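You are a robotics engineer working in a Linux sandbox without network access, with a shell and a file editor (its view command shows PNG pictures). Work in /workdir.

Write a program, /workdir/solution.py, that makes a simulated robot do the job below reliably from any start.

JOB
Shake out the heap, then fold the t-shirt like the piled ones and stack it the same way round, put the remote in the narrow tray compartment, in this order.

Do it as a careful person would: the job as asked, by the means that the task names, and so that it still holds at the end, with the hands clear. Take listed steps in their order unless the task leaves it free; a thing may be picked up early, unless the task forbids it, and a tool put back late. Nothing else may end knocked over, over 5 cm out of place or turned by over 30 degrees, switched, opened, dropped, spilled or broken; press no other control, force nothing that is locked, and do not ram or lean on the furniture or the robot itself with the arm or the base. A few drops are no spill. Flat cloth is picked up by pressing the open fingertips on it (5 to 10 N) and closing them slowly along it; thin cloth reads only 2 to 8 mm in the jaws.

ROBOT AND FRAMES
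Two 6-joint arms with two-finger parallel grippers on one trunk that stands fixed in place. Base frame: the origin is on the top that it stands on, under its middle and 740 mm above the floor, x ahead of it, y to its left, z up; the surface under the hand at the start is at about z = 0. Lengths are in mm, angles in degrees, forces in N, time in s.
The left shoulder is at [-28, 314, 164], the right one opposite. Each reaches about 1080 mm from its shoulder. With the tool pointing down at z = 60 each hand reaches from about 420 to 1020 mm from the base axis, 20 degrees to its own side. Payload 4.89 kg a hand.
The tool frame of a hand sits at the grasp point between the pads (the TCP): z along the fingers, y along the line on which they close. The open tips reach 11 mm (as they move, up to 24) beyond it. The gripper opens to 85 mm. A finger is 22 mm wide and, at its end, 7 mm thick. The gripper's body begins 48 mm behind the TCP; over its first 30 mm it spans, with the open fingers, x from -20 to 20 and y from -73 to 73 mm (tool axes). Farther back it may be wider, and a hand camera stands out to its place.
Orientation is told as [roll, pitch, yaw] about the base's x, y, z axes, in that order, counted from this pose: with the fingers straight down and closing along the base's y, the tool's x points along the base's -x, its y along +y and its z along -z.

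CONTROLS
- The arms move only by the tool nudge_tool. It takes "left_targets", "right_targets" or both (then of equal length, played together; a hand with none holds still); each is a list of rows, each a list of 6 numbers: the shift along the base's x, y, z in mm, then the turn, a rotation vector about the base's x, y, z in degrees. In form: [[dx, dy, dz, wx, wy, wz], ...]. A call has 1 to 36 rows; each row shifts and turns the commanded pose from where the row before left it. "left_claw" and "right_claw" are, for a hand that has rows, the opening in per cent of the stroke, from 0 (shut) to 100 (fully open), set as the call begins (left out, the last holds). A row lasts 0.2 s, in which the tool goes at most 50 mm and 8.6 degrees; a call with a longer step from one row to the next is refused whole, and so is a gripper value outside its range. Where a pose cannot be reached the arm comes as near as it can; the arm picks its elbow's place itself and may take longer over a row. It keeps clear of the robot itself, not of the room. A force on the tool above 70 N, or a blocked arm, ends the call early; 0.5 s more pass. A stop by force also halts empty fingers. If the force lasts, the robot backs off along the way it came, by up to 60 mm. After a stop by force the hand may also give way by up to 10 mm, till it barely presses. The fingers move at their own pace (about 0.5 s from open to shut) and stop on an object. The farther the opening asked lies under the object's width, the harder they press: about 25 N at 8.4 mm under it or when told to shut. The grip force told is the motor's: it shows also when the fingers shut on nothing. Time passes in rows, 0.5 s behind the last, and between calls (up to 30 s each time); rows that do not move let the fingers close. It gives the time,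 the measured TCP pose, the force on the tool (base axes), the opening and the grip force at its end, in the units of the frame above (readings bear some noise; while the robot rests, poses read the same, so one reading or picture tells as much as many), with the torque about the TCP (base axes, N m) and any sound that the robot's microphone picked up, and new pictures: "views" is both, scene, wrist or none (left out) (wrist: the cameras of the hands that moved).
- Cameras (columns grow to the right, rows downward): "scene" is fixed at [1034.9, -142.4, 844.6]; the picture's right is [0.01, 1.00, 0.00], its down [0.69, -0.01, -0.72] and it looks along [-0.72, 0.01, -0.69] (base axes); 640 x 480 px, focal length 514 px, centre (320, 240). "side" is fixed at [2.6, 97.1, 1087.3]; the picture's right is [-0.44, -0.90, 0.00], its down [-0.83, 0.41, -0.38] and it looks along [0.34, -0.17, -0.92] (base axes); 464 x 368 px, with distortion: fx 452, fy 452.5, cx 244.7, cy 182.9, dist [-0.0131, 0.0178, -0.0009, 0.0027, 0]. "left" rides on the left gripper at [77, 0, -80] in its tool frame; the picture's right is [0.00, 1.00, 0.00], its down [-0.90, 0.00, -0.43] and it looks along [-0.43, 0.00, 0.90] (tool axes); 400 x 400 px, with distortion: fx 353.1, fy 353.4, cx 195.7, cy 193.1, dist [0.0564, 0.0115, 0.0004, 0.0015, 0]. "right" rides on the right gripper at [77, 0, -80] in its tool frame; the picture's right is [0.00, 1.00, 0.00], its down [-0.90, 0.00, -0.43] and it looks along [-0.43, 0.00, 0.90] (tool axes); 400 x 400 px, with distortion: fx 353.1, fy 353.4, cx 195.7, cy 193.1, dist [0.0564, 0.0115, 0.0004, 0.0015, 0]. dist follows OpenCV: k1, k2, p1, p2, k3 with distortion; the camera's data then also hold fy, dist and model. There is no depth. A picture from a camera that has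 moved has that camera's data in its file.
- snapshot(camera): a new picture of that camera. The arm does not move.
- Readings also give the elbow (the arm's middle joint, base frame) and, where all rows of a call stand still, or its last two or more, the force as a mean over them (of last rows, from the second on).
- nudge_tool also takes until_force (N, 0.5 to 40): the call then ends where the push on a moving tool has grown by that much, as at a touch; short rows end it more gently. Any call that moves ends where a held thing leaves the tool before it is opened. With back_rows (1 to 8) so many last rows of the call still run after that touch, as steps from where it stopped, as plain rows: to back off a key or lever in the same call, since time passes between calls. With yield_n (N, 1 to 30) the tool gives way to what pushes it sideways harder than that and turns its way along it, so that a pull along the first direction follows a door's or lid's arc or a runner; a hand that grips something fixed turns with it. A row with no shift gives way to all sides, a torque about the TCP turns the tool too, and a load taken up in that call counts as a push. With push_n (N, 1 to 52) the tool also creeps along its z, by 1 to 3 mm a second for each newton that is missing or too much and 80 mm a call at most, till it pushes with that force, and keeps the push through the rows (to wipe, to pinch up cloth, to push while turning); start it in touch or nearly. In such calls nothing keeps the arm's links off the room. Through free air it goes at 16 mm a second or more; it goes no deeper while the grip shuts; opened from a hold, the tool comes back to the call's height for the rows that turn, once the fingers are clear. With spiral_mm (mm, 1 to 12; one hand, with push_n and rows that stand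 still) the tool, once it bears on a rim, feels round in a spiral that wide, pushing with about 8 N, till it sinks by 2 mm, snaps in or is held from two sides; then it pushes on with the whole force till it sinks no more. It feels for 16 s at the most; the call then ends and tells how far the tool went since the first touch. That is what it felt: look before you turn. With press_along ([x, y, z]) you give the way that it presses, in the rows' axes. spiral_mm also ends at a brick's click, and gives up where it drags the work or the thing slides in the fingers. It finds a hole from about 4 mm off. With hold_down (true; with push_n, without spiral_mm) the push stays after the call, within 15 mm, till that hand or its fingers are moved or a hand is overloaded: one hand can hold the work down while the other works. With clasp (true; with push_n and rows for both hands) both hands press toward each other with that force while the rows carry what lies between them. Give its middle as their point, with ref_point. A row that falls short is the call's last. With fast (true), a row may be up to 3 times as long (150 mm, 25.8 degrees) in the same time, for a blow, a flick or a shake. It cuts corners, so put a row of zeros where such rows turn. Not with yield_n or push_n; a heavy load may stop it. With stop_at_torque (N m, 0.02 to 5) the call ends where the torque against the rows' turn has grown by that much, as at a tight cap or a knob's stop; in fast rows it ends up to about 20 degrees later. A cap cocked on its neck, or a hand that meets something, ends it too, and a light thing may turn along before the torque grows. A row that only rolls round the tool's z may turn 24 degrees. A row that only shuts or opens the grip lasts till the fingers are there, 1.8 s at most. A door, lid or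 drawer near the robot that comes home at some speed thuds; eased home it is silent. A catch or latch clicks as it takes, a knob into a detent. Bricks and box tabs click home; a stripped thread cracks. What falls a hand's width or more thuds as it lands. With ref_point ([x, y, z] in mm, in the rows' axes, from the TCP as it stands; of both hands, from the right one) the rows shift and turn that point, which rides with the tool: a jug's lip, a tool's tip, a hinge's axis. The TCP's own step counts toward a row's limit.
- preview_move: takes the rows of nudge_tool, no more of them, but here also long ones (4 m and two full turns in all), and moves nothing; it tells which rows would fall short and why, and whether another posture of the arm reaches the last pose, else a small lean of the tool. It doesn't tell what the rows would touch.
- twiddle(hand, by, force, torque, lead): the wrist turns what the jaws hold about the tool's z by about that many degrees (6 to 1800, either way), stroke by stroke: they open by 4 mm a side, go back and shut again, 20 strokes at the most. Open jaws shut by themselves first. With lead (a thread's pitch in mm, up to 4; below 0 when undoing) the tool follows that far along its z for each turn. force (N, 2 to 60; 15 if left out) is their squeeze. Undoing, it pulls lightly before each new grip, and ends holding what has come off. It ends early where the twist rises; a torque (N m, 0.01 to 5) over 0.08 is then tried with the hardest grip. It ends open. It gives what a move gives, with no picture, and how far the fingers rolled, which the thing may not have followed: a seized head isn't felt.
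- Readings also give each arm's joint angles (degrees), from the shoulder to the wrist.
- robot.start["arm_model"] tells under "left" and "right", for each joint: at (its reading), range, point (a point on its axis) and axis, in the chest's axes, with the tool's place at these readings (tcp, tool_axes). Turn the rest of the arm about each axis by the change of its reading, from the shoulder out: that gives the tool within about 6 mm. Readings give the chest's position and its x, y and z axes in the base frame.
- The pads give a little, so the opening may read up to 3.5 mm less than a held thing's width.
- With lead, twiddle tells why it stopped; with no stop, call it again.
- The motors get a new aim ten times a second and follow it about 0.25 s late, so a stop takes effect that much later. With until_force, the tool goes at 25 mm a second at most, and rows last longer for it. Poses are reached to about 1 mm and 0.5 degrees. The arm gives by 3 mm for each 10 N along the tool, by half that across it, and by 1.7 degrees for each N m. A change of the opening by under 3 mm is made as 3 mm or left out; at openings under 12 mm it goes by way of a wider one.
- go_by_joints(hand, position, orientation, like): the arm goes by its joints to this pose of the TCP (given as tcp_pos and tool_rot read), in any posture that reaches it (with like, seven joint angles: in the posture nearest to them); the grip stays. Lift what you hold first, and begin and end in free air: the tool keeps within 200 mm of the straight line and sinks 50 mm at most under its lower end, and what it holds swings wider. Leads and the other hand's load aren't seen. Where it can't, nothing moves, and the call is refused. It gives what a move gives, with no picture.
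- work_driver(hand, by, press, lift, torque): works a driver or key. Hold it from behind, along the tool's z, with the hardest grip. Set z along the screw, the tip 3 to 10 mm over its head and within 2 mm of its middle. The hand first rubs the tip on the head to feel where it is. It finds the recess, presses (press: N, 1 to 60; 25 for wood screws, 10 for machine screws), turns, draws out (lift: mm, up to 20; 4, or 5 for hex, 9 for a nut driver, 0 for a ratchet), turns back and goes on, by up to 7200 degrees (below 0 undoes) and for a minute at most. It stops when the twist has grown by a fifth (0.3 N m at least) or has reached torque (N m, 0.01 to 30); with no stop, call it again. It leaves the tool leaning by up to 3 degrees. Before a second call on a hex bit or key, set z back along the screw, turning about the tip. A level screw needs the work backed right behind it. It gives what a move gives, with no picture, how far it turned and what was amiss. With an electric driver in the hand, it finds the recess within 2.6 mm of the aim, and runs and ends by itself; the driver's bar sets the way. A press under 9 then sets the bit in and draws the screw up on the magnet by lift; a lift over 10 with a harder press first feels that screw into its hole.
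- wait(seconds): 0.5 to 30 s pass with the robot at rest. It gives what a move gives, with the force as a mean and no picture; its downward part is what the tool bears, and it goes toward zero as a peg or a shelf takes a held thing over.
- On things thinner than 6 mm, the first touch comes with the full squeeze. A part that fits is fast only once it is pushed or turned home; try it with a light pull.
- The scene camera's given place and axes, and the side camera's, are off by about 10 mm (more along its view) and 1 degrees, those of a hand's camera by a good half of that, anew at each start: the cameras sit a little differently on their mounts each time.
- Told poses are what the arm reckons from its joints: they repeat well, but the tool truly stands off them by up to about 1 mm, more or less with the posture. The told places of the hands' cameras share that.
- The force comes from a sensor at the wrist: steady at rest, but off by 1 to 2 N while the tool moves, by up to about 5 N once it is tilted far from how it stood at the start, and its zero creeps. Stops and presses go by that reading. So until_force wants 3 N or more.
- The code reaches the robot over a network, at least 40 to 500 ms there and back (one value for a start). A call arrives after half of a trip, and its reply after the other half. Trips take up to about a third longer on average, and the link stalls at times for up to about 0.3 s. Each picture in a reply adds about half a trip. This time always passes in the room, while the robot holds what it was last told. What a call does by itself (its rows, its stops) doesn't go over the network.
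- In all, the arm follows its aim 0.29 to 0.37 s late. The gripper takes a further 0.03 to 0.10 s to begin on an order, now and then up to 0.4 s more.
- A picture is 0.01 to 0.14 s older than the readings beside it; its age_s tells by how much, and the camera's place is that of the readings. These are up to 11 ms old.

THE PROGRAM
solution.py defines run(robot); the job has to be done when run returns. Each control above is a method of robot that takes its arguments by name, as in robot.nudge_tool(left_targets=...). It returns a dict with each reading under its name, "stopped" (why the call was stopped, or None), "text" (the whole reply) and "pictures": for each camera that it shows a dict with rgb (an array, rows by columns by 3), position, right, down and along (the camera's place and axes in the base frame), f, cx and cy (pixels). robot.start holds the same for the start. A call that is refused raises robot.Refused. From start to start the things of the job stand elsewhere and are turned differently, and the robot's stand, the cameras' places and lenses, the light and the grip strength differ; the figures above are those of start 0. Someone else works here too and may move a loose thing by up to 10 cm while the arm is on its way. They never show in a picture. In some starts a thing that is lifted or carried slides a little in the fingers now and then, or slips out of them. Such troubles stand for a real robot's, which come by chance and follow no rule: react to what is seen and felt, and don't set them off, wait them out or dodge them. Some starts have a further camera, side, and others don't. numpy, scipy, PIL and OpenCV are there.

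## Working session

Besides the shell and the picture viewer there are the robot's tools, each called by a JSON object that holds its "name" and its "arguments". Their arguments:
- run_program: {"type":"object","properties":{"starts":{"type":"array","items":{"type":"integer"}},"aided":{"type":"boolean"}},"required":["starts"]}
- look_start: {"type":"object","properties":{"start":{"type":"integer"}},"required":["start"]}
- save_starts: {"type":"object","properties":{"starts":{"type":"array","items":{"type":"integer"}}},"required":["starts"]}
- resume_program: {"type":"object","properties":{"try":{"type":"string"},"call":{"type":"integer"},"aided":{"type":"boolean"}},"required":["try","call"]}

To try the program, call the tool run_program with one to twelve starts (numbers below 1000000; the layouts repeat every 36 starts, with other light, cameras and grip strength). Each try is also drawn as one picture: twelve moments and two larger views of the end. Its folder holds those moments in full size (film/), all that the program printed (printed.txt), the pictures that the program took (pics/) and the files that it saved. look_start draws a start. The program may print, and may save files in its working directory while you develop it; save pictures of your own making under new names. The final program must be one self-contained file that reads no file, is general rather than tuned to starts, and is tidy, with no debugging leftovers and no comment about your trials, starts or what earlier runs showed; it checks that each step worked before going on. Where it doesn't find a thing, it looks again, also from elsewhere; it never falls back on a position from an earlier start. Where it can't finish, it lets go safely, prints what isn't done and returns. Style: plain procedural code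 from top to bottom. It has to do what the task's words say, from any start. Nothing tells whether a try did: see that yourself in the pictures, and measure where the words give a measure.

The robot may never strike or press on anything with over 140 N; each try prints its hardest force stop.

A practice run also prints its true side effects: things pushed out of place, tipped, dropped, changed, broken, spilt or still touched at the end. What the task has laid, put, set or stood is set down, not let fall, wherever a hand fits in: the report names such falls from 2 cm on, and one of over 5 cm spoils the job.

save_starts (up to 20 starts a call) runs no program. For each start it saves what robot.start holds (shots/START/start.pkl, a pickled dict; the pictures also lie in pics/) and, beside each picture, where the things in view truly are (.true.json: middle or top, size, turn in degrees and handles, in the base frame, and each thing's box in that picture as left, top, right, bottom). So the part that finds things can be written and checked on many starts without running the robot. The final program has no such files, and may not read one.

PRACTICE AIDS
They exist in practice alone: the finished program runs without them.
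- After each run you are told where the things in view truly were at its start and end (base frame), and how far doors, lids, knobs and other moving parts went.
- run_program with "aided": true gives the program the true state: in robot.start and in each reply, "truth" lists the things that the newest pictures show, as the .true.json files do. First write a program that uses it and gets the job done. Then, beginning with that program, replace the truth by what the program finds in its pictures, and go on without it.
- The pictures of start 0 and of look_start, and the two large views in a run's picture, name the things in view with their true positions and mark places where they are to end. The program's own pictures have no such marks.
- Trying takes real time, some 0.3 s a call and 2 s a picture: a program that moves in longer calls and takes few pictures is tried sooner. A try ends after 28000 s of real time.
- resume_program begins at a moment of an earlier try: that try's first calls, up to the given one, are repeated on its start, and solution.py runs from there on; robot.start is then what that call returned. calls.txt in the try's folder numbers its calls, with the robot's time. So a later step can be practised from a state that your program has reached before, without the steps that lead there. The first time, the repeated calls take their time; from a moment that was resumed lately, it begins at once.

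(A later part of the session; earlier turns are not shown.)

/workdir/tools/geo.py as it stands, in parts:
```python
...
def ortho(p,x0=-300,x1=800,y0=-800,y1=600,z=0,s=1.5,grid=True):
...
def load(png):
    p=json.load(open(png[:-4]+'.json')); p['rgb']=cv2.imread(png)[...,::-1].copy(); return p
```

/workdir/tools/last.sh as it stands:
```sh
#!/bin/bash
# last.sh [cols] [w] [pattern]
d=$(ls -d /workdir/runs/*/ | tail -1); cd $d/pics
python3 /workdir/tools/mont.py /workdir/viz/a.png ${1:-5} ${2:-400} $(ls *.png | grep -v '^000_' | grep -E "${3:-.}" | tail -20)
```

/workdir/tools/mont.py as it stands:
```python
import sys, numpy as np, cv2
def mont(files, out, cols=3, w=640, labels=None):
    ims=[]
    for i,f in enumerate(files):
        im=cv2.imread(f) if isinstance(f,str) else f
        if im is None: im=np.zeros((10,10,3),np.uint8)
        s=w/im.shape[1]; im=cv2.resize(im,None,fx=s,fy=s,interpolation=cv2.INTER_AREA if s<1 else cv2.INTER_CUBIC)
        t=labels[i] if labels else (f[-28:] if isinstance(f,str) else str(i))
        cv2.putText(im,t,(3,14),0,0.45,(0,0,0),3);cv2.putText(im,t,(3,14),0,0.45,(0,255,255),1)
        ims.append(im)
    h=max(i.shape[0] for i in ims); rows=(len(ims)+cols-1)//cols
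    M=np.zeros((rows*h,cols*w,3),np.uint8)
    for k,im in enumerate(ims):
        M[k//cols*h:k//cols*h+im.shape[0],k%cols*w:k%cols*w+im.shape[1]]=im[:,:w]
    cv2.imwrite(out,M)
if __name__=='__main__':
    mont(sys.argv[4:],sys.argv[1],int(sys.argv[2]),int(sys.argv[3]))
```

{"name": "resume_program", "arguments": {"try": "006_start0", "call": 28, "aided": true}}

```text
start 0: the program ran to its end; ended at 151 s after 26 calls; force stops 0; side effects: none; picture: runs/010_start0/film.png
truly, at the start (base frame, mm): teal t-shirt middle [351.0, -204.0, 32.0], its own corners (two of the hem, then the upper outer ends) [[436.0, -189.0, 2.0], [359.0, -208.0, 1.0], [303.0, -106.0, 1.0], [408.0, -278.0, 1.0]], the middle of its top edge [261.0, -177.0, 2.0], 20% lying open; remote middle [447.0, -530.0, 13.0], turned 69.0 degrees; narrow tray compartment top [474.0, 258.0, 4.0], turned 87.0 degrees; folded t-shirt middle [305.0, 270.0, 35.0], turned 88.0 degrees; show tray middle [339.0, 265.0, 12.0], turned 87.0 degrees; folded t-shirt middle [298.0, 271.0, 14.0], turned 86.0 degrees
truly, at the end (base frame, mm): teal t-shirt middle [347.0, -185.0, 9.0], its own corners (two of the hem, then the upper outer ends) [[161.0, -197.0, 20.0], [220.0, -156.0, 17.0], [426.0, -247.0, 10.0], [434.0, -180.0, 26.0]], the middle of its top edge [538.0, -200.0, 2.0], 46% lying open; remote middle [447.0, -530.0, 13.0], turned 69.0 degrees; narrow tray compartment top [474.0, 258.0, 4.0], turned 87.0 degrees; folded t-shirt middle [305.0, 270.0, 35.0], turned 88.0 degrees; show tray middle [339.0, 265.0, 12.0], turned 87.0 degrees; folded t-shirt middle [298.0, 271.0, 14.0], turned 86.0 degrees
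29, -317, 166]] neck [494.0, -188.0, 80.0] open 0.15 top 464.0
laid | t=103.3 w=154 | l [206, 4, 31, 3, 0, 0] F=[0.7, -6.3, 2.4] o=2.9 g=24 | r [206, -306, 33, 3, 13, 23] F=[2.2, 6.0, 6.8] o=4.0 g=25 | 
      own [[199, -317, 9], [218, 4, 27], [476, 38, 9], [425, -362, 39]] neck [543.0, -204.0, 2.0] open 0.8 top 39.0
flat | t=109.8 w=187 | l [430, 330, 300, -40, 0, 0] F=[0.2, -0.1, -0.7] o=30.0 g=0 | r [420, -160, 449, 0, 25, 0] F=[-0.7, -0.6, -1.4] o=85.1 g=0 | 
      own [[174, -305, 7], [242, -11, 35], [469, 38, 9], [425, -362, 39]] neck [542.0, -204.0, 2.0] open 0.81 top 39.0
touch | t=116.9 w=210 | l [461, 38, 25, -8, 0, 0] F=[0.4, 0.3, 6.5] o=36.5 g=1 | r [239, -10, 27, -8, 0, 0] F=[0.2, -0.5, 2.9] o=36.5 g=1 | 
shut | t=118.2 w=221 | l [462, 38, 26, -8, 0, 0] F=[-1.0, -1.7, 9.1] o=2.9 g=25 | r [239, -10, 28, -8, 0, 0] F=[-0.1, -0.9, 5.2] o=2.5 g=25 | 
      own [[160, -281, 5], [243, -10, 19], [468, 36, 2], [414, -350, 34]] neck [539.0, -194.0, 2.0] open 0.82 top 34.0
flipped | t=122.3 w=248 | l [424, -230, 31, -8, 0, -1] F=[0.3, 0.3, 1.0] o=2.9 g=25 | r [224, -124, 36, -8, -13, 0] F=[0.2, 1.3, 1.7] o=2.5 g=25 | 
      own [[160, -281, 4], [230, -124, 29], [429, -231, 7], [414, -350, 34]] neck [540.0, -195.0, 2.0] open 0.61 top 47.0
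side | t=129.0 w=271 | l [429, 330, 300, -40, 0, 0] F=[0.5, 0.1, -0.2] o=30.0 g=0 | r [420, -159, 451, 0, 24, 0] F=[-0.9, -0.5, -1.9] o=85.1 g=0 | 
      own [[160, -281, 5], [223, -146, 17], [428, -241, 11], [414, -350, 34]] neck [540.0, -195.0, 2.0] open 0.61 top 53.0
touch | t=139.0 w=294 | l [179, -305, 27, -187, 35, -5] F=[1.2, -1.2, 6.3] o=36.5 g=0 | r [425, -360, 28, 7, 35, 4] F=[-0.7, -0.6, 1.3] o=35.9 g=0 | 
shut | t=140.2 w=303 | l [179, -305, 28, -187, 35, -5] F=[0.7, 1.2, 9.8] o=2.1 g=25 | r [424, -360, 29, 7, 35, 4] F=[-0.8, -0.5, 2.8] o=4.8 g=25 | 
      own [[149, -293, 2], [220, -155, 17], [427, -248, 10], [415, -359, 8]] neck [537.0, -200.0, 2.0] open 0.61 top 53.0
flipped | t=142.8 w=324 | l [194, -193, 34, -188, 13, 0] F=[0.1, -1.5, 2.8] o=2.1 g=24 | r [445, -206, 36, 7, 20, 11] F=[-0.4, -1.1, 0.7] o=4.8 g=25 | 
      own [[167, -189, 17], [220, -155, 17], [427, -245, 11], [442, -208, 14]] neck [538.0, -200.0, 2.0] open 0.45 top 53.0
side | t=150.6 w=355 | l [430, 329, 300, -40, 0, 0] F=[-0.1, 0.0, -0.6] o=30.0 g=0 | r [420, -160, 450, 0, 25, 0] F=[-0.7, -0.6, -1.9] o=85.1 g=0 | 
      own [[161, -197, 20], [220, -156, 17], [426, -247, 10], [434, -180, 26]] neck [538.0, -200.0, 2.0] open 0.46 top 53.0
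```

```bash
cd /workdir && tools/last.sh 5 400 && cat runs/010_start0/printed.txt | cut -c1-260
```

```text
begin | t=78.9 w=-0 | l [450, 249, 349, -90, 0, 0] F=[-0.1, 0.2, -0.7] o=24.9 g=0 | r [380, -160, 499, 0, 25, 0] F=[-1.1, -0.7, -1.7] o=85.1 g=0 | 
      own [[492, 9, 7], [192, 33, 21], [163, -286, 7], [575, -243, -52]] neck [394.0, -332.0, 2.0] open 0.83 top 27.0
touch | t=89.1 w=38 | l [197, 22, 26, 93, 0, 0] F=[0.0, 0.0, 2.2] o=35.9 g=0 | r [491, 13, 29, 93, 0, 0] F=[-0.9, -0.4, 1.5] o=35.9 g=0 | stopped in row 4 (left hand): the force on the tool changed by as much as was asked; the commanded pose now lies on the ro
shut | t=90.4 w=52 | l [198, 22, 27, 93, 0, 0] F=[0.7, 0.3, 5.0] o=2.9 g=25 | r [491, 14, 30, 93, 0, 0] F=[-1.9, 0.3, 3.0] o=4.0 g=25 | 
      own [[492, 10, 3], [198, 33, 21], [163, -286, 7], [574, -243, -52]] neck [394.0, -332.0, 2.0] open 0.83 top 27.0
up | t=95.3 w=96 | l [469, 6, 468, 3, 0, 0] F=[-0.7, -3.5, -0.6] o=2.9 g=25 | r [471, -306, 468, 3, 0, 0] F=[0.3, 3.9, -0.4] o=4.0 g=25 | 
      own [[468, -307, 440], [482, 6, 463], [472, 42, 151], [472, -333, 157]] neck [462.0, -191.0, 81.0] open 0.15 top 463.0
shaken | t=98.4 w=119 | l [469, 6, 468, 3, 0, 0] F=[0.2, -3.2, -0.8] o=2.9 g=25 | r [470, -306, 467, 3, 0, 0] F=[-0.4, 3.3, -0.3] o=4.0 g=24 | 
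      own [[468, -306, 439], [482, 6, 464], [503, 20, 146], [529, -317, 166]] neck [494.0, -188.0, 80.0] open 0.15 top 464.0
laid | t=103.3 w=154 | l [206, 4, 31, 3, 0, 0] F=[0.7, -6.3, 2.4] o=2.9 g=24 | r [206, -306, 33, 3, 13, 23] F=[2.2, 6.0, 6.8] o=4.0 g=25 | 
      own [[199, -317, 9], [218, 4, 27], [476, 38, 9], [425, -362, 39]] neck [543.0, -204.0, 2.0] open 0.8 top 39.0
flat | t=109.8 w=187 | l [430, 330, 300, -40, 0, 0] F=[0.2, -0.1, -0.7] o=30.0 g=0 | r [420, -160, 449, 0, 25, 0] F=[-0.7, -0.6, -1.4] o=85.1 g=0 | 
      own [[174, -305, 7], [242, -11, 35], [469, 38, 9], [425, -362, 39]] neck [542.0, -204.0, 2.0] open 0.81 top 39.0
touch | t=116.9 w=210 | l [461, 38, 25, -8, 0, 0] F=[0.4, 0.3, 6.5] o=36.5 g=1 | r [239, -10, 27, -8, 0, 0] F=[0.2, -0.5, 2.9] o=36.5 g=1 | 
shut | t=118.2 w=221 | l [462, 38, 26, -8, 0, 0] F=[-1.0, -1.7, 9.1] o=2.9 g=25 | r [239, -10, 28, -8, 0, 0] F=[-0.1, -0.9, 5.2] o=2.5 g=25 | 
      own [[160, -281, 5], [243, -10, 19], [468, 36, 2], [414, -350, 34]] neck [539.0, -194.0, 2.0] open 0.82 top 34.0
flipped | t=122.3 w=248 | l [424, -230, 31, -8, 0, -1] F=[0.3, 0.3, 1.0] o=2.9 g=25 | r [224, -124, 36, -8, -13, 0] F=[0.2, 1.3, 1.7] o=2.5 g=25 | 
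      own [[160, -281, 4], [230, -124, 29], [429, -231, 7], [414, -350, 34]] neck [540.0, -195.0, 2.0] open 0.61 top 47.0
side | t=129.0 w=271 | l [429, 330, 300, -40, 0, 0] F=[0.5, 0.1, -0.2] o=30.0 g=0 | r [420, -159, 451, 0, 24, 0] F=[-0.9, -0.5, -1.9] o=85.1 g=0 | 
      own [[160, -281, 5], [223, -146, 17], [428, -241, 11], [414, -350, 34]] neck [540.0, -195.0, 2.0] open 0.61 top 53.0
touch | t=139.0 w=294 | l [179, -305, 27, -187, 35, -5] F=[1.2, -1.2, 6.3] o=36.5 g=0 | r [425, -360, 28, 7, 35, 4] F=[-0.7, -0.6, 1.3] o=35.9 g=0 | 
shut | t=140.2 w=303 | l [179, -305, 28, -187, 35, -5] F=[0.7, 1.2, 9.8] o=2.1 g=25 | r [424, -360, 29, 7, 35, 4] F=[-0.8, -0.5, 2.8] o=4.8 g=25 | 
      own [[149, -293, 2], [220, -155, 17], [427, -248, 10], [415, -359, 8]] neck [537.0, -200.0, 2.0] open 0.61 top 53.0
flipped | t=142.8 w=324 | l [194, -193, 34, -188, 13, 0] F=[0.1, -1.5, 2.8] o=2.1 g=24 | r [445, -206, 36, 7, 20, 11] F=[-0.4, -1.1, 0.7] o=4.8 g=25 | 
      own [[167, -189, 17], [220, -155, 17], [427, -245, 11], [442, -208, 14]] neck [538.0, -200.0, 2.0] open 0.45 top 53.0
side | t=150.6 w=355 | l [430, 329, 300, -40, 0, 0] F=[-0.1, 0.0, -0.6] o=30.0 g=0 | r [420, -160, 450, 0, 25, 0] F=[-0.7, -0.6, -1.9] o=85.1 g=0 | 
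      own [[161, -197, 20], [220, -156, 17], [426, -247, 10], [434, -180, 26]] neck [538.0, -200.0, 2.0] open 0.46 top 53.0
```

View /workdir/viz/a.png

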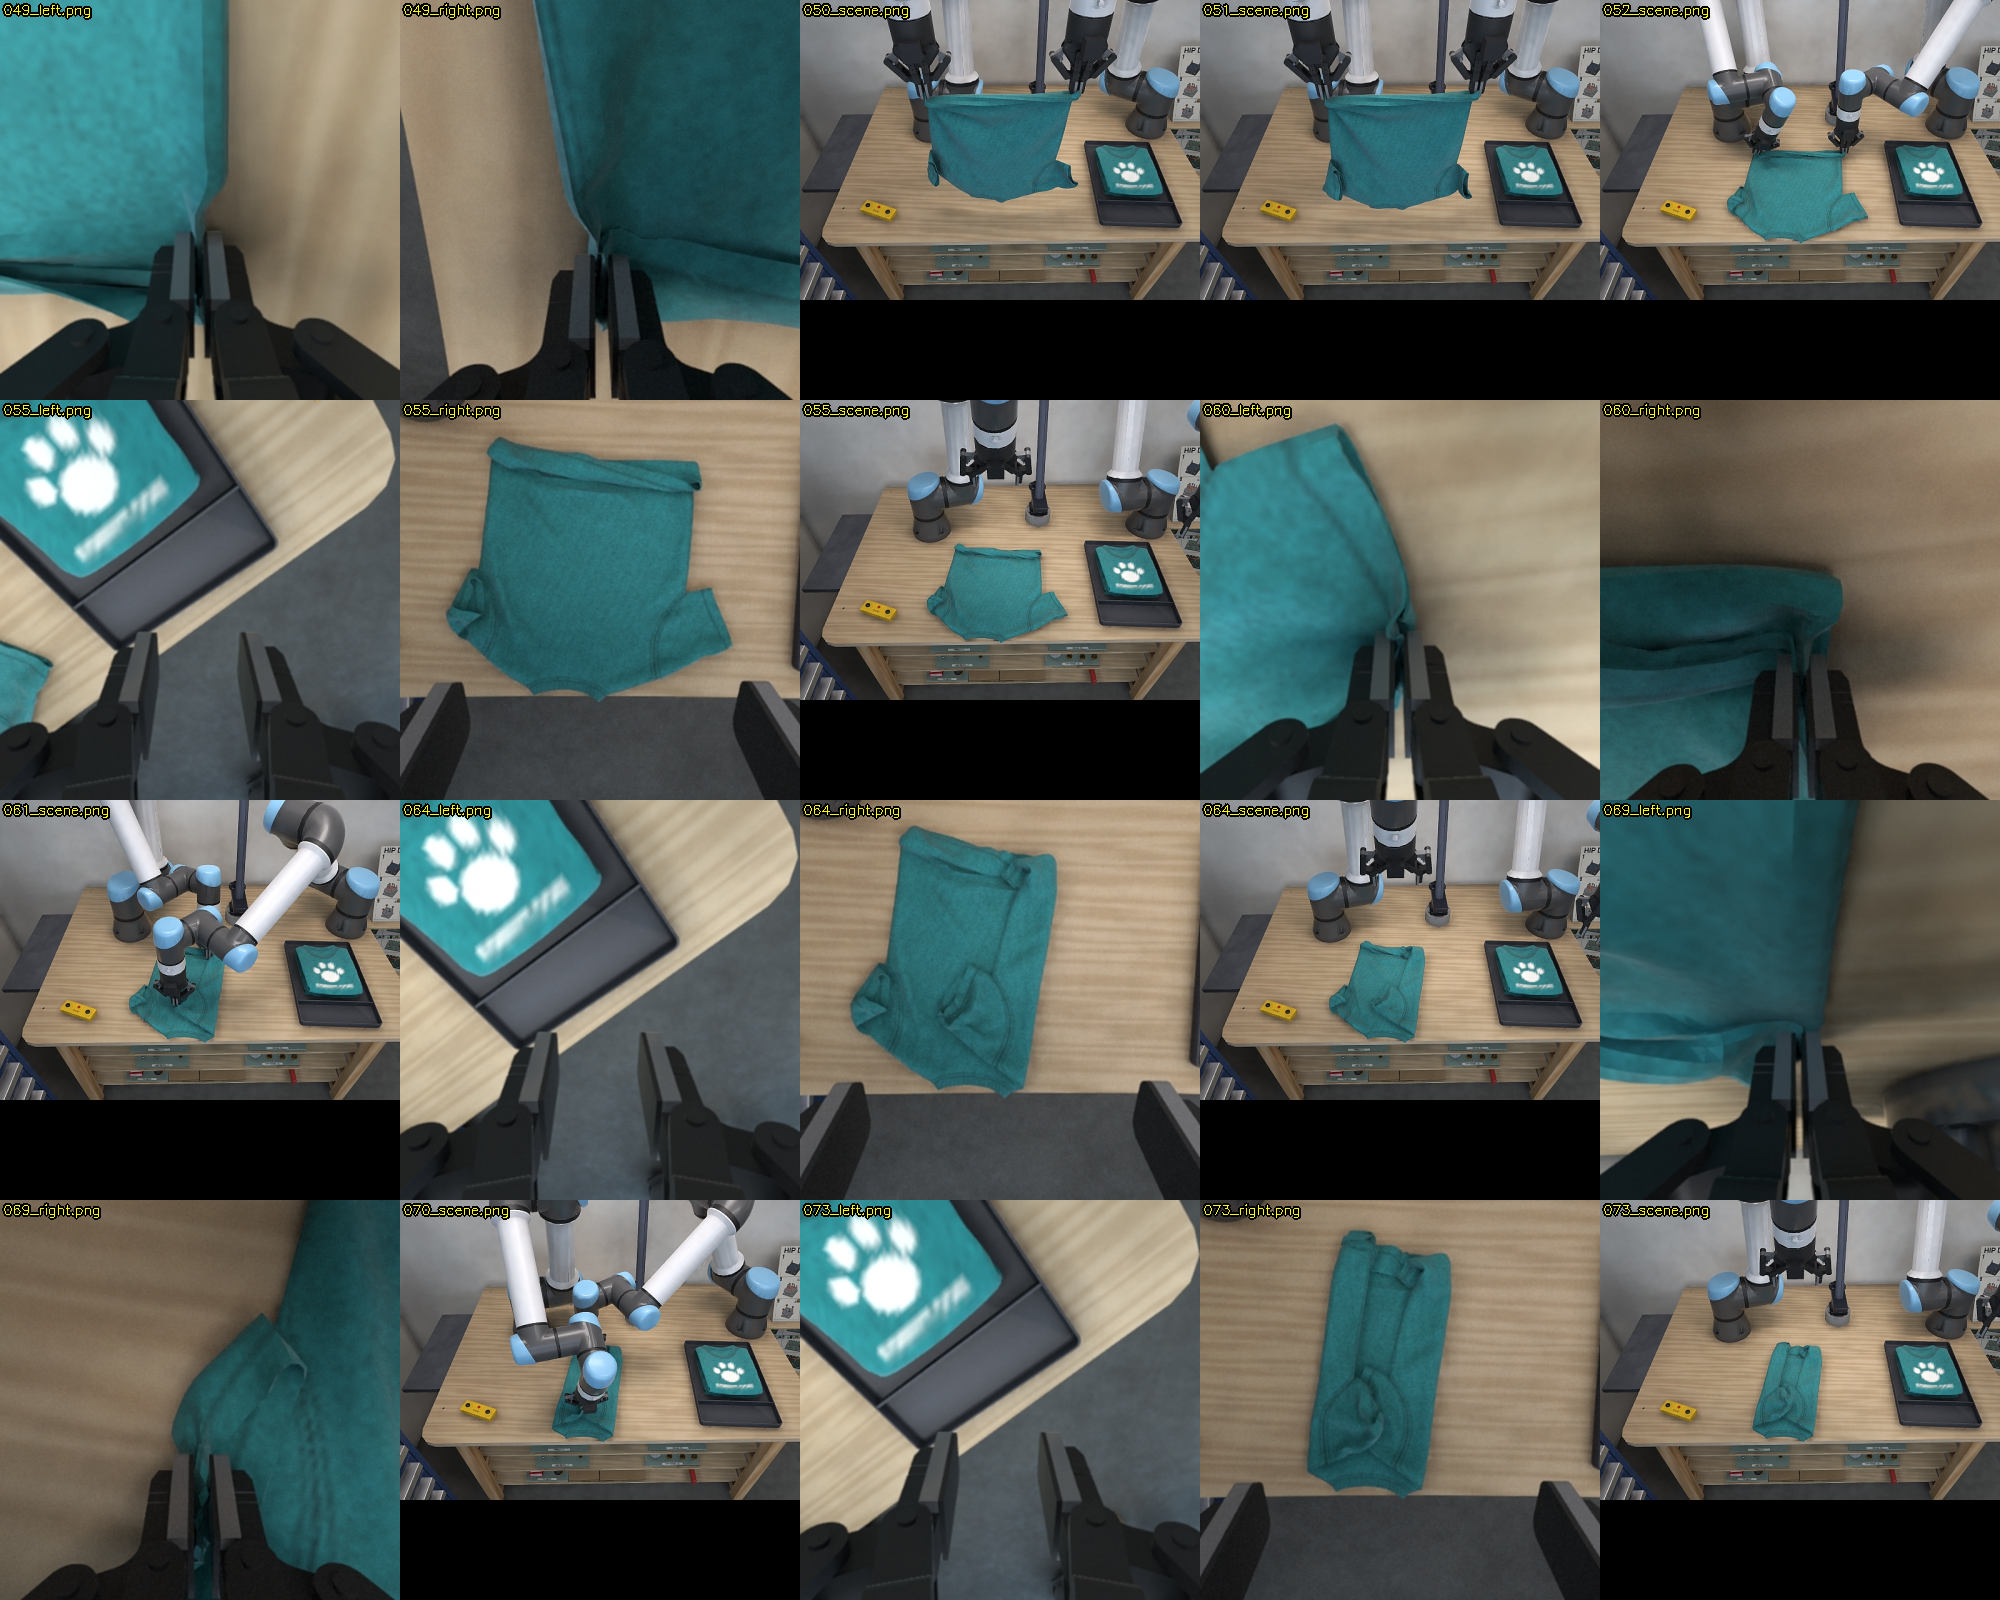

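```bash
cd /workdir && tail -3 runs/010_start0/calls.txt; python3 - <<'E'
import sys,glob; sys.path.insert(0,'tools')
from geo import *; from mont import mont
a=ortho(load('runs/010_start0/pics/055_right.png'),100,620,-420,100,z=5,s=0.6)
b=ortho(load('runs/010_start0/pics/073_right.png'),100,620,-420,100,z=12,s=0.6)
cv2.imwrite('viz/a.png',np.hstack([a,b]))
E
```

```text
52 144.0 s nudge_tool
53 145.3 s nudge_tool
54 150.6 s nudge_tool
```

View /workdir/viz/a.png

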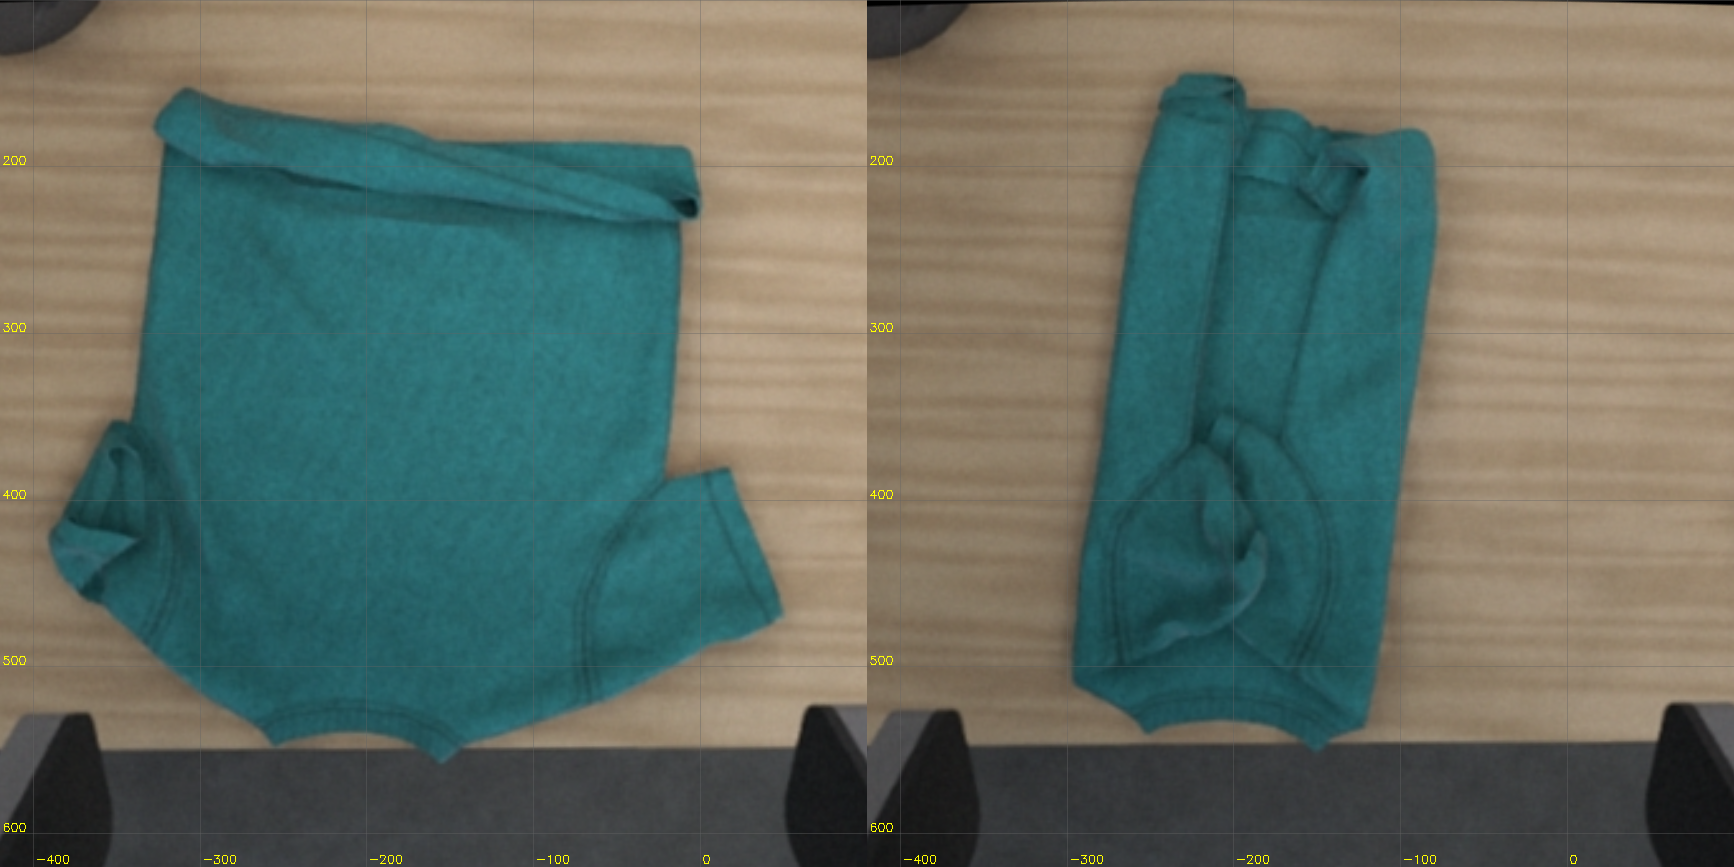

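```bash
cd /workdir && python3 - <<'E'
import sys,glob; sys.path.insert(0,'tools')
from geo import *; from mont import mont
p=load('runs/009_start0/pics/088_left.png')
ims=[]
for z in (44,24):
    a=ortho(p,140,540,120,420,z=z,s=0.4)
    def box(c,size,yaw,col):
        e=np.array([np.cos(np.radians(yaw)),np.sin(np.radians(yaw))]); n=np.array([-e[1],e[0]])
        P=np.array([np.array(c)+i*e*size[0]/2+j*n*size[1]/2 for i,j in((1,1),(1,-1),(-1,-1),(-1,1))])
        cv2.polylines(a,[np.int32(np.c_[(P[:,1]-120)/0.4,(P[:,0]-140)/0.4])],True,col,1)
    if z==44: box((305,270),(189,229),88,(0,0,255))
    else: box((298,271),(189,229),86,(255,0,255)); box((339,265),(235,350),87,(0,255,0)); box((474,258),(220,70),87,(0,255,0))
    ims.append(a)
cv2.imwrite('viz/a.png',np.hstack(ims))
E
```

```text
(no output)
```

View /workdir/viz/a.png

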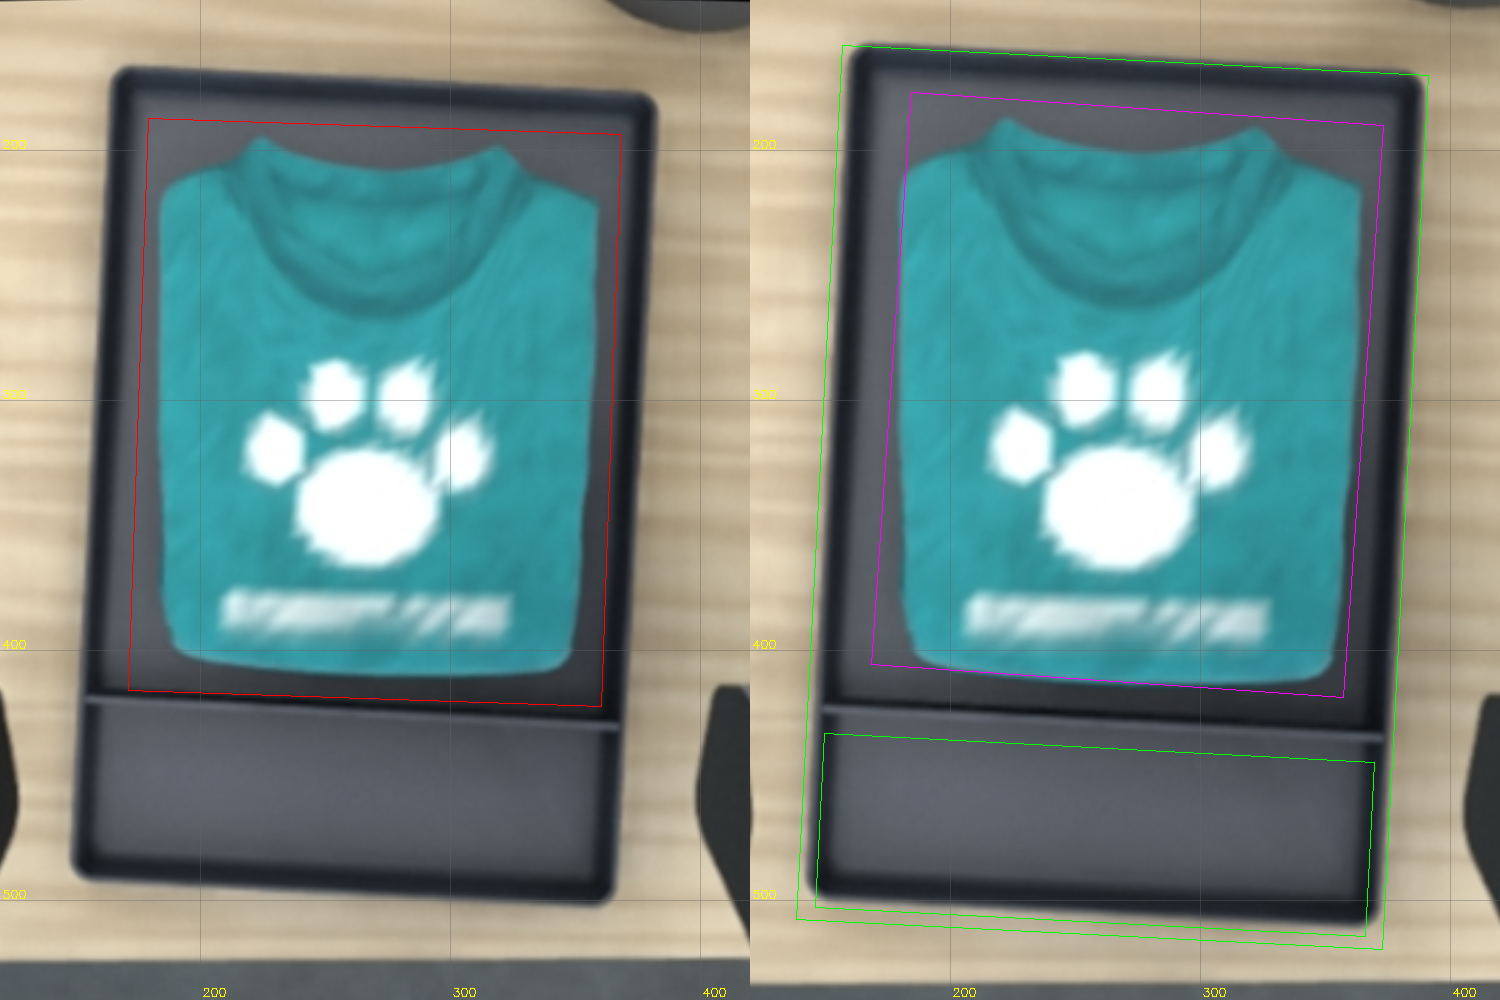

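```bash
cd /workdir && ls && cat mk.sh && cat p/10_head.py p/20_arms.py
```

```text
mk.sh
p
pics
runs
shots
solution.py
src
start0
tools
viz
#!/bin/bash
cd /workdir/p; cat "$@" > ../solution.py
"""Shake out a heaped t-shirt, fold it, stack it on the pile, and put the remote in the tray."""
import cv2
import numpy as np
from scipy.spatial.transform import Rotation

HANDS = ("left", "right")
SIDE = {"left": 1.0, "right": -1.0}
UP = np.array([0.0, 0.0, 1.0])
FREE = (np.nan, np.nan)
state = {}


class Setback(Exception):
    """A step did not work, and the job has to be taken up again from a fresh look."""


def unit(v):
    return v / np.maximum(np.linalg.norm(v, axis=-1, keepdims=True), 1e-9)


def heading(degrees):
    return np.array([np.cos(np.radians(degrees)), np.sin(np.radians(degrees))])


def bearing(v):
    return np.degrees(np.arctan2(v[1], v[0]))


def across(v):
    return np.array([-v[1], v[0]])


# ---------------------------------------------------------------- the arms
# A pose is [x, y, z, yaw, lean x, lean y]: the tool points down, is turned by the yaw, and its
# wrist then leans toward the vector (lean x, lean y) by that vector's length in degrees.

ARM_FOOT = np.array([60.0, -420.0, 164.0])
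UPPER_ARM, FOREARM, WRIST_OFFSET, WRIST_LINK, HAND_LENGTH = 425.0, 392.0, 134.0, 100.0, 242.0
WALL_X, TABLE_FRONT = -222.0, 555.0
POLE = np.vstack([np.linspace([0, 0, 80], [-100, 0, 800], 14), [[0, 0, 30], [25, 0, 90], [-60, 0, 80]]])
POLE_RADII = np.r_[np.full(14, 26.0), 52, 35, 40]
LIMBS = [(2, 70), (3, 65), (7, 50), (3, 62), (7, 45), (3, 45), (3, 45), (4, 44), (3, 25), (2, 26), (1, 22), (2, 12)]
RADII = np.repeat([radius for _, radius in LIMBS], [count for count, _ in LIMBS]).astype(float)
LEANS = np.array([(13.0 * (i + j % 2 / 2), 11.3 * j) for i in range(-6, 7) for j in range(-6, 7)])
LEANS = LEANS[np.linalg.norm(LEANS, axis=1) < 67]


def pose_at(xy, z, yaw, lean=FREE):
    return np.array([xy[0], xy[1], z, yaw, lean[0], lean[1]], float)


def swing(lean):
    lean = np.atleast_2d(lean)
    return Rotation.from_rotvec(np.c_[-lean[:, 1], lean[:, 0], np.zeros(len(lean))], degrees=True)


def tool_axes(poses):
    """The tool's axes (columns, in the base frame) for each pose."""
    poses = np.atleast_2d(poses)
    twist = Rotation.from_rotvec(np.outer(poses[:, 3], UP), degrees=True)
    return (swing(poses[:, 4:]) * twist).as_matrix() * [-1, 1, -1]


def pose_now(hand):
    reading = state["reading"]
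    turn = Rotation.from_euler("xyz", reading[hand + "_tool_rot"], degrees=True)
    up = turn.apply(UP)
    lean = unit(up[:2]) * np.degrees(np.arccos(np.clip(up[2], -1, 1)))
    yaw = (swing(lean).inv() * turn).as_rotvec(degrees=True)[0, 2]
    joints = reading[hand + "_joint angles"]
    yaw += 360 * np.round((SIDE[hand] * (joints[6] - joints[0]) - yaw) / 360)
    return np.r_[reading[hand + "_tcp_pos"], yaw, lean]


def least_gap(a, a_radii, b, b_radii):
    """The least distance between two sets of balls."""
    square = (a * a).sum(-1)[..., :, None] + (b * b).sum(-1)[..., None, :] - 2 * a @ np.swapaxes(b, -1, -2)
    return (np.sqrt(np.maximum(square, 0)) - a_radii[:, None] - b_radii).min(axis=(-1, -2))


def arm_shape(hand, poses):
    """For each pose: the arm as balls, and the room in mm that its limits and the fixtures leave it."""
    poses = np.atleast_2d(poses) * [1, -SIDE[hand], 1, -SIDE[hand], 1, -SIDE[hand]]
    tcp, (x, y, z) = poses[:, :3], np.moveaxis(tool_axes(poses), 2, 0)
    wrist = tcp - HAND_LENGTH * z
    away = wrist - ARM_FOOT
    radius = np.hypot(away[:, 0], away[:, 1])
    pan = np.arctan2(away[:, 1], away[:, 0]) - np.arcsin(WRIST_OFFSET / np.maximum(radius, WRIST_OFFSET))
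    ahead = np.c_[np.cos(pan), np.sin(pan), np.zeros(len(pan))]
    aside = np.cross(UP, ahead)
    out = unit(np.cross(z, aside))
    fore = wrist - WRIST_LINK * out - WRIST_OFFSET * aside
    span = np.linalg.norm(fore - ARM_FOOT, axis=1)
    bend = np.arccos(np.clip((span ** 2 + UPPER_ARM ** 2 - FOREARM ** 2) / (2 * span * UPPER_ARM), -1, 1))
    lift = np.arctan2(fore[:, 2] - ARM_FOOT[2], ((fore - ARM_FOOT) * ahead).sum(1)) + bend
    elbow = ARM_FOOT + UPPER_ARM * (np.cos(lift)[:, None] * ahead + np.sin(lift)[:, None] * UP)
    foot = np.broadcast_to(ARM_FOOT, tcp.shape)
    ends = [(foot - 100 * UP, foot), (foot, foot + 153 * aside), (foot + 138 * aside, elbow + 138 * aside),
            (elbow + 153 * aside, elbow), (elbow + 7 * aside, fore + 7 * aside), (fore, fore + 134 * aside),
            (wrist - 110 * out, wrist), (wrist - 10 * z, tcp - 95 * z),
            (tcp - 55 * z - 32 * y, tcp - 55 * z + 32 * y), (tcp + 55 * x - 110 * z, tcp + 85 * x - 92 * z),
            (tcp - 52 * x - 100 * z,) * 2, (tcp - 22 * y, tcp + 22 * y)]
    balls = np.concatenate([np.linspace(*pair, count, axis=1) for pair, (count, _) in zip(ends, LIMBS)], axis=1)
    balls *= [1, -SIDE[hand], 1]

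    roll = np.degrees(np.arctan2((np.cross(x, out) * z).sum(1), -(x * out).sum(1)))
    roll += 360 * np.round((np.degrees(pan) - poses[:, 3] - roll) / 360)
    limb, size = balls[:, 5:], RADII[5:]
    cabinet = np.maximum(0, (limb - [530, -570, 230]) * [-1, 1, 1])
    table = np.maximum(0, limb[:, :-8, ::2] - [TABLE_FRONT, 0])
    room = np.min([
        (limb[..., 0] - size).min(1) - WALL_X + 10,
        (np.linalg.norm(cabinet, axis=2) - size).min(1),
        (np.linalg.norm(table, axis=2) - size[:-8]).min(1) + 15,
        least_gap(limb, size, POLE, POLE_RADII) + 10,
        least_gap(balls[:, :12], RADII[:12], balls[:, 25:], RADII[25:]),
        least_gap(balls[:, 15:25], RADII[15:25], balls[:, 32:], RADII[32:]) + 10,
        1.5 * (UPPER_ARM + FOREARM + 8 - span), span - 125, radius - 150,
        3 * (177 - np.abs(roll)), 300 * (0.99 - np.abs((z * aside).sum(1)) ** 2)], axis=0)
    return balls, room


def crowding(room):
    """What it costs to leave an arm so little room."""
    return (np.maximum(0, 55 - room) / 12) ** 2 + 8 * np.maximum(0, 28 - room)


def room_for(paths):
    """The least room left along paths of equal length; a hand without one stays where it is."""
    shapes = {hand: arm_shape(hand, paths.get(hand, pose_now(hand))) for hand in HANDS}
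    between = least_gap(shapes["left"][0], RADII, shapes["right"][0], RADII)
    return np.min([between] + [shapes[hand][1] for hand in paths], axis=0)


def best_poses(options):
    """From {hand: (poses, costs)}, the poses that suit the arms best together, and their cost."""
    kept = {}
    for hand in HANDS:
        poses, costs = options.get(hand, (pose_now(hand)[None], np.zeros(1)))
        balls, room = arm_shape(hand, poses)
        costs = costs + crowding(room) * (hand in options)
        order = np.argsort(costs)[:24]
        kept[hand] = poses[order], balls[order], costs[order]
    gaps = least_gap(kept["left"][1][:, None], RADII, kept["right"][1][None], RADII)
    total = kept["left"][2][:, None] + kept["right"][2] + crowding(gaps)
    pick = dict(zip(HANDS, np.unravel_index(total.argmin(), total.shape)))
    return {hand: kept[hand][0][pick[hand]] for hand in options}, total.min()


def cheapest_chain(costs, leans):
    """Picks one lean for each key pose, so that the costs and the changes of lean stay low."""
    total, came_from = costs[0], []
    for k in range(1, len(costs)):
        steps = total[:, None] + ((leans[k - 1][:, None] - leans[k][None]) ** 2).sum(2) / 250
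        came_from.append(steps.argmin(0))
        total = steps.min(0) + costs[k]
    chain = [total.argmin()]
    for back in came_from[::-1]:
        chain.append(back[chain[-1]])
    return chain[::-1]


def plan(ways, step=48.0, loose=False):
    """Rows of poses along each hand's waypoints. Leans are chosen where a waypoint leaves them FREE,
    on the way to such a waypoint, and with loose on the way to all."""
    keys = {hand: [pose_now(hand)] for hand in ways}
    given = {hand: [True] for hand in ways}
    for k in range(max(map(len, ways.values()))):
        legs = {hand: (keys[hand][-1], way[min(k, len(way) - 1)]) for hand, way in ways.items()}
        length = max(max(np.linalg.norm((b - a)[:3]) / step, np.linalg.norm(np.nan_to_num(b - a)[3:]) / 8)
                     for a, b in legs.values())
        count = max(1, int(np.ceil(length / 2)))
        for hand, (a, b) in legs.items():
            ends = np.where(np.isnan(a), b, a), b
            keys[hand] += list(np.linspace(*ends, count + 1)[1:])
            fixed = not np.isnan(b[4])
            given[hand] += [fixed and not loose and not np.isnan(a[4])] * (count - 1) + [fixed]

    choices, balls, costs = {}, {}, {}
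    for hand in ways:
        choices[hand] = [key[None] if fixed else np.c_[np.tile(key[:4], (len(LEANS), 1)), LEANS]
                         for key, fixed in zip(keys[hand], given[hand])]
        cuts = np.cumsum([len(c) for c in choices[hand]])[:-1]
        every = np.vstack(choices[hand])
        shape, room = arm_shape(hand, every)
        balls[hand] = np.split(shape, cuts)
        costs[hand] = np.split(crowding(room) + (every[:, 4:] ** 2).sum(1) / 1500, cuts)
    chosen = {hand: [arm_shape(hand, pose_now(hand))[0][0]] * len(keys[next(iter(ways))])
              for hand in HANDS if hand not in ways}
    for hand in list(ways) * len(ways):
        other = chosen.get(HANDS[hand == "left"])
        extra = [0 if other is None else crowding(least_gap(b, RADII, other[k], RADII))
                 for k, b in enumerate(balls[hand])]
        chain = cheapest_chain([c + e for c, e in zip(costs[hand], extra)], [c[:, 4:] for c in choices[hand]])
        chosen[hand] = [b[i] for b, i in zip(balls[hand], chain)]
        keys[hand] = [c[i] for c, i in zip(choices[hand], chain)]

    paths = {hand: [] for hand in ways}
    for k in range(1, len(keys[next(iter(ways))])):
        legs = {hand: keys[hand][k - 1:k + 1] for hand in ways}
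        count = int(np.ceil(max(max(np.linalg.norm((b - a)[:3]) / step, np.linalg.norm(turns_along([a, b])) / 8.2)
                                for a, b in legs.values()) - 0.01))
        for hand, (a, b) in legs.items():
            paths[hand] += list(np.linspace(a, b, max(count, not paths[hand]) + 1)[1:])
    return {hand: np.array(path) for hand, path in paths.items()}


def turns_along(poses):
    axes = Rotation.from_matrix(tool_axes(np.array(poses)))
    return (axes[1:] * axes[:-1].inv()).as_rotvec(degrees=True)


def play(paths, jaws=None, **options):
    """Runs rows of poses. jaws gives openings in mm."""
    count = len(next(iter(paths.values())))
    for first in range(0, count, 36):
        call = dict(options)
        for hand, path in paths.items():
            poses = np.vstack([pose_now(hand) if first == 0 else path[first - 1], path[first:first + 36]])
            call[hand + "_targets"] = np.c_[np.diff(poses[:, :3], axis=0), turns_along(poses)].tolist()
            if first == 0 and hand in (jaws or {}):
                call[hand + "_claw"] = min(100.0, jaws[hand] / 0.85)
        state["reading"] = state["robot"].nudge_tool(**call)
        if state["reading"]["stopped"]:
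            break
    return state["reading"]


def move(ways, jaws=None, step=48.0, loose=False, **options):
    """Takes the hands along their waypoints, and makes sure that they got to the end."""
    paths = plan(ways, step, loose)
    if room_for(paths).min() < min(12, room_for({hand: pose_now(hand) for hand in ways}).min() - 3):
        raise Setback("the arms have no room for the move")
    reading = play(paths, jaws, **options)
    miss = max(np.linalg.norm(pose_now(hand)[:3] - path[-1, :3]) for hand, path in paths.items())
    if miss > 12 and "until_force" not in options:
        raise Setback("a move fell short: %s" % (reading["stopped"] or "out of reach"))
    return reading


def rest(hands, jaws=None, rows=1, **options):
    return play({hand: np.tile(pose_now(hand), (rows, 1)) for hand in hands}, jaws, **options)


def shifted(pose, xy=(0, 0), z=0.0):
    return pose + np.r_[xy, z, 0, 0, 0]


def opening(hand):
    return state["reading"][hand + "_opening"]
```

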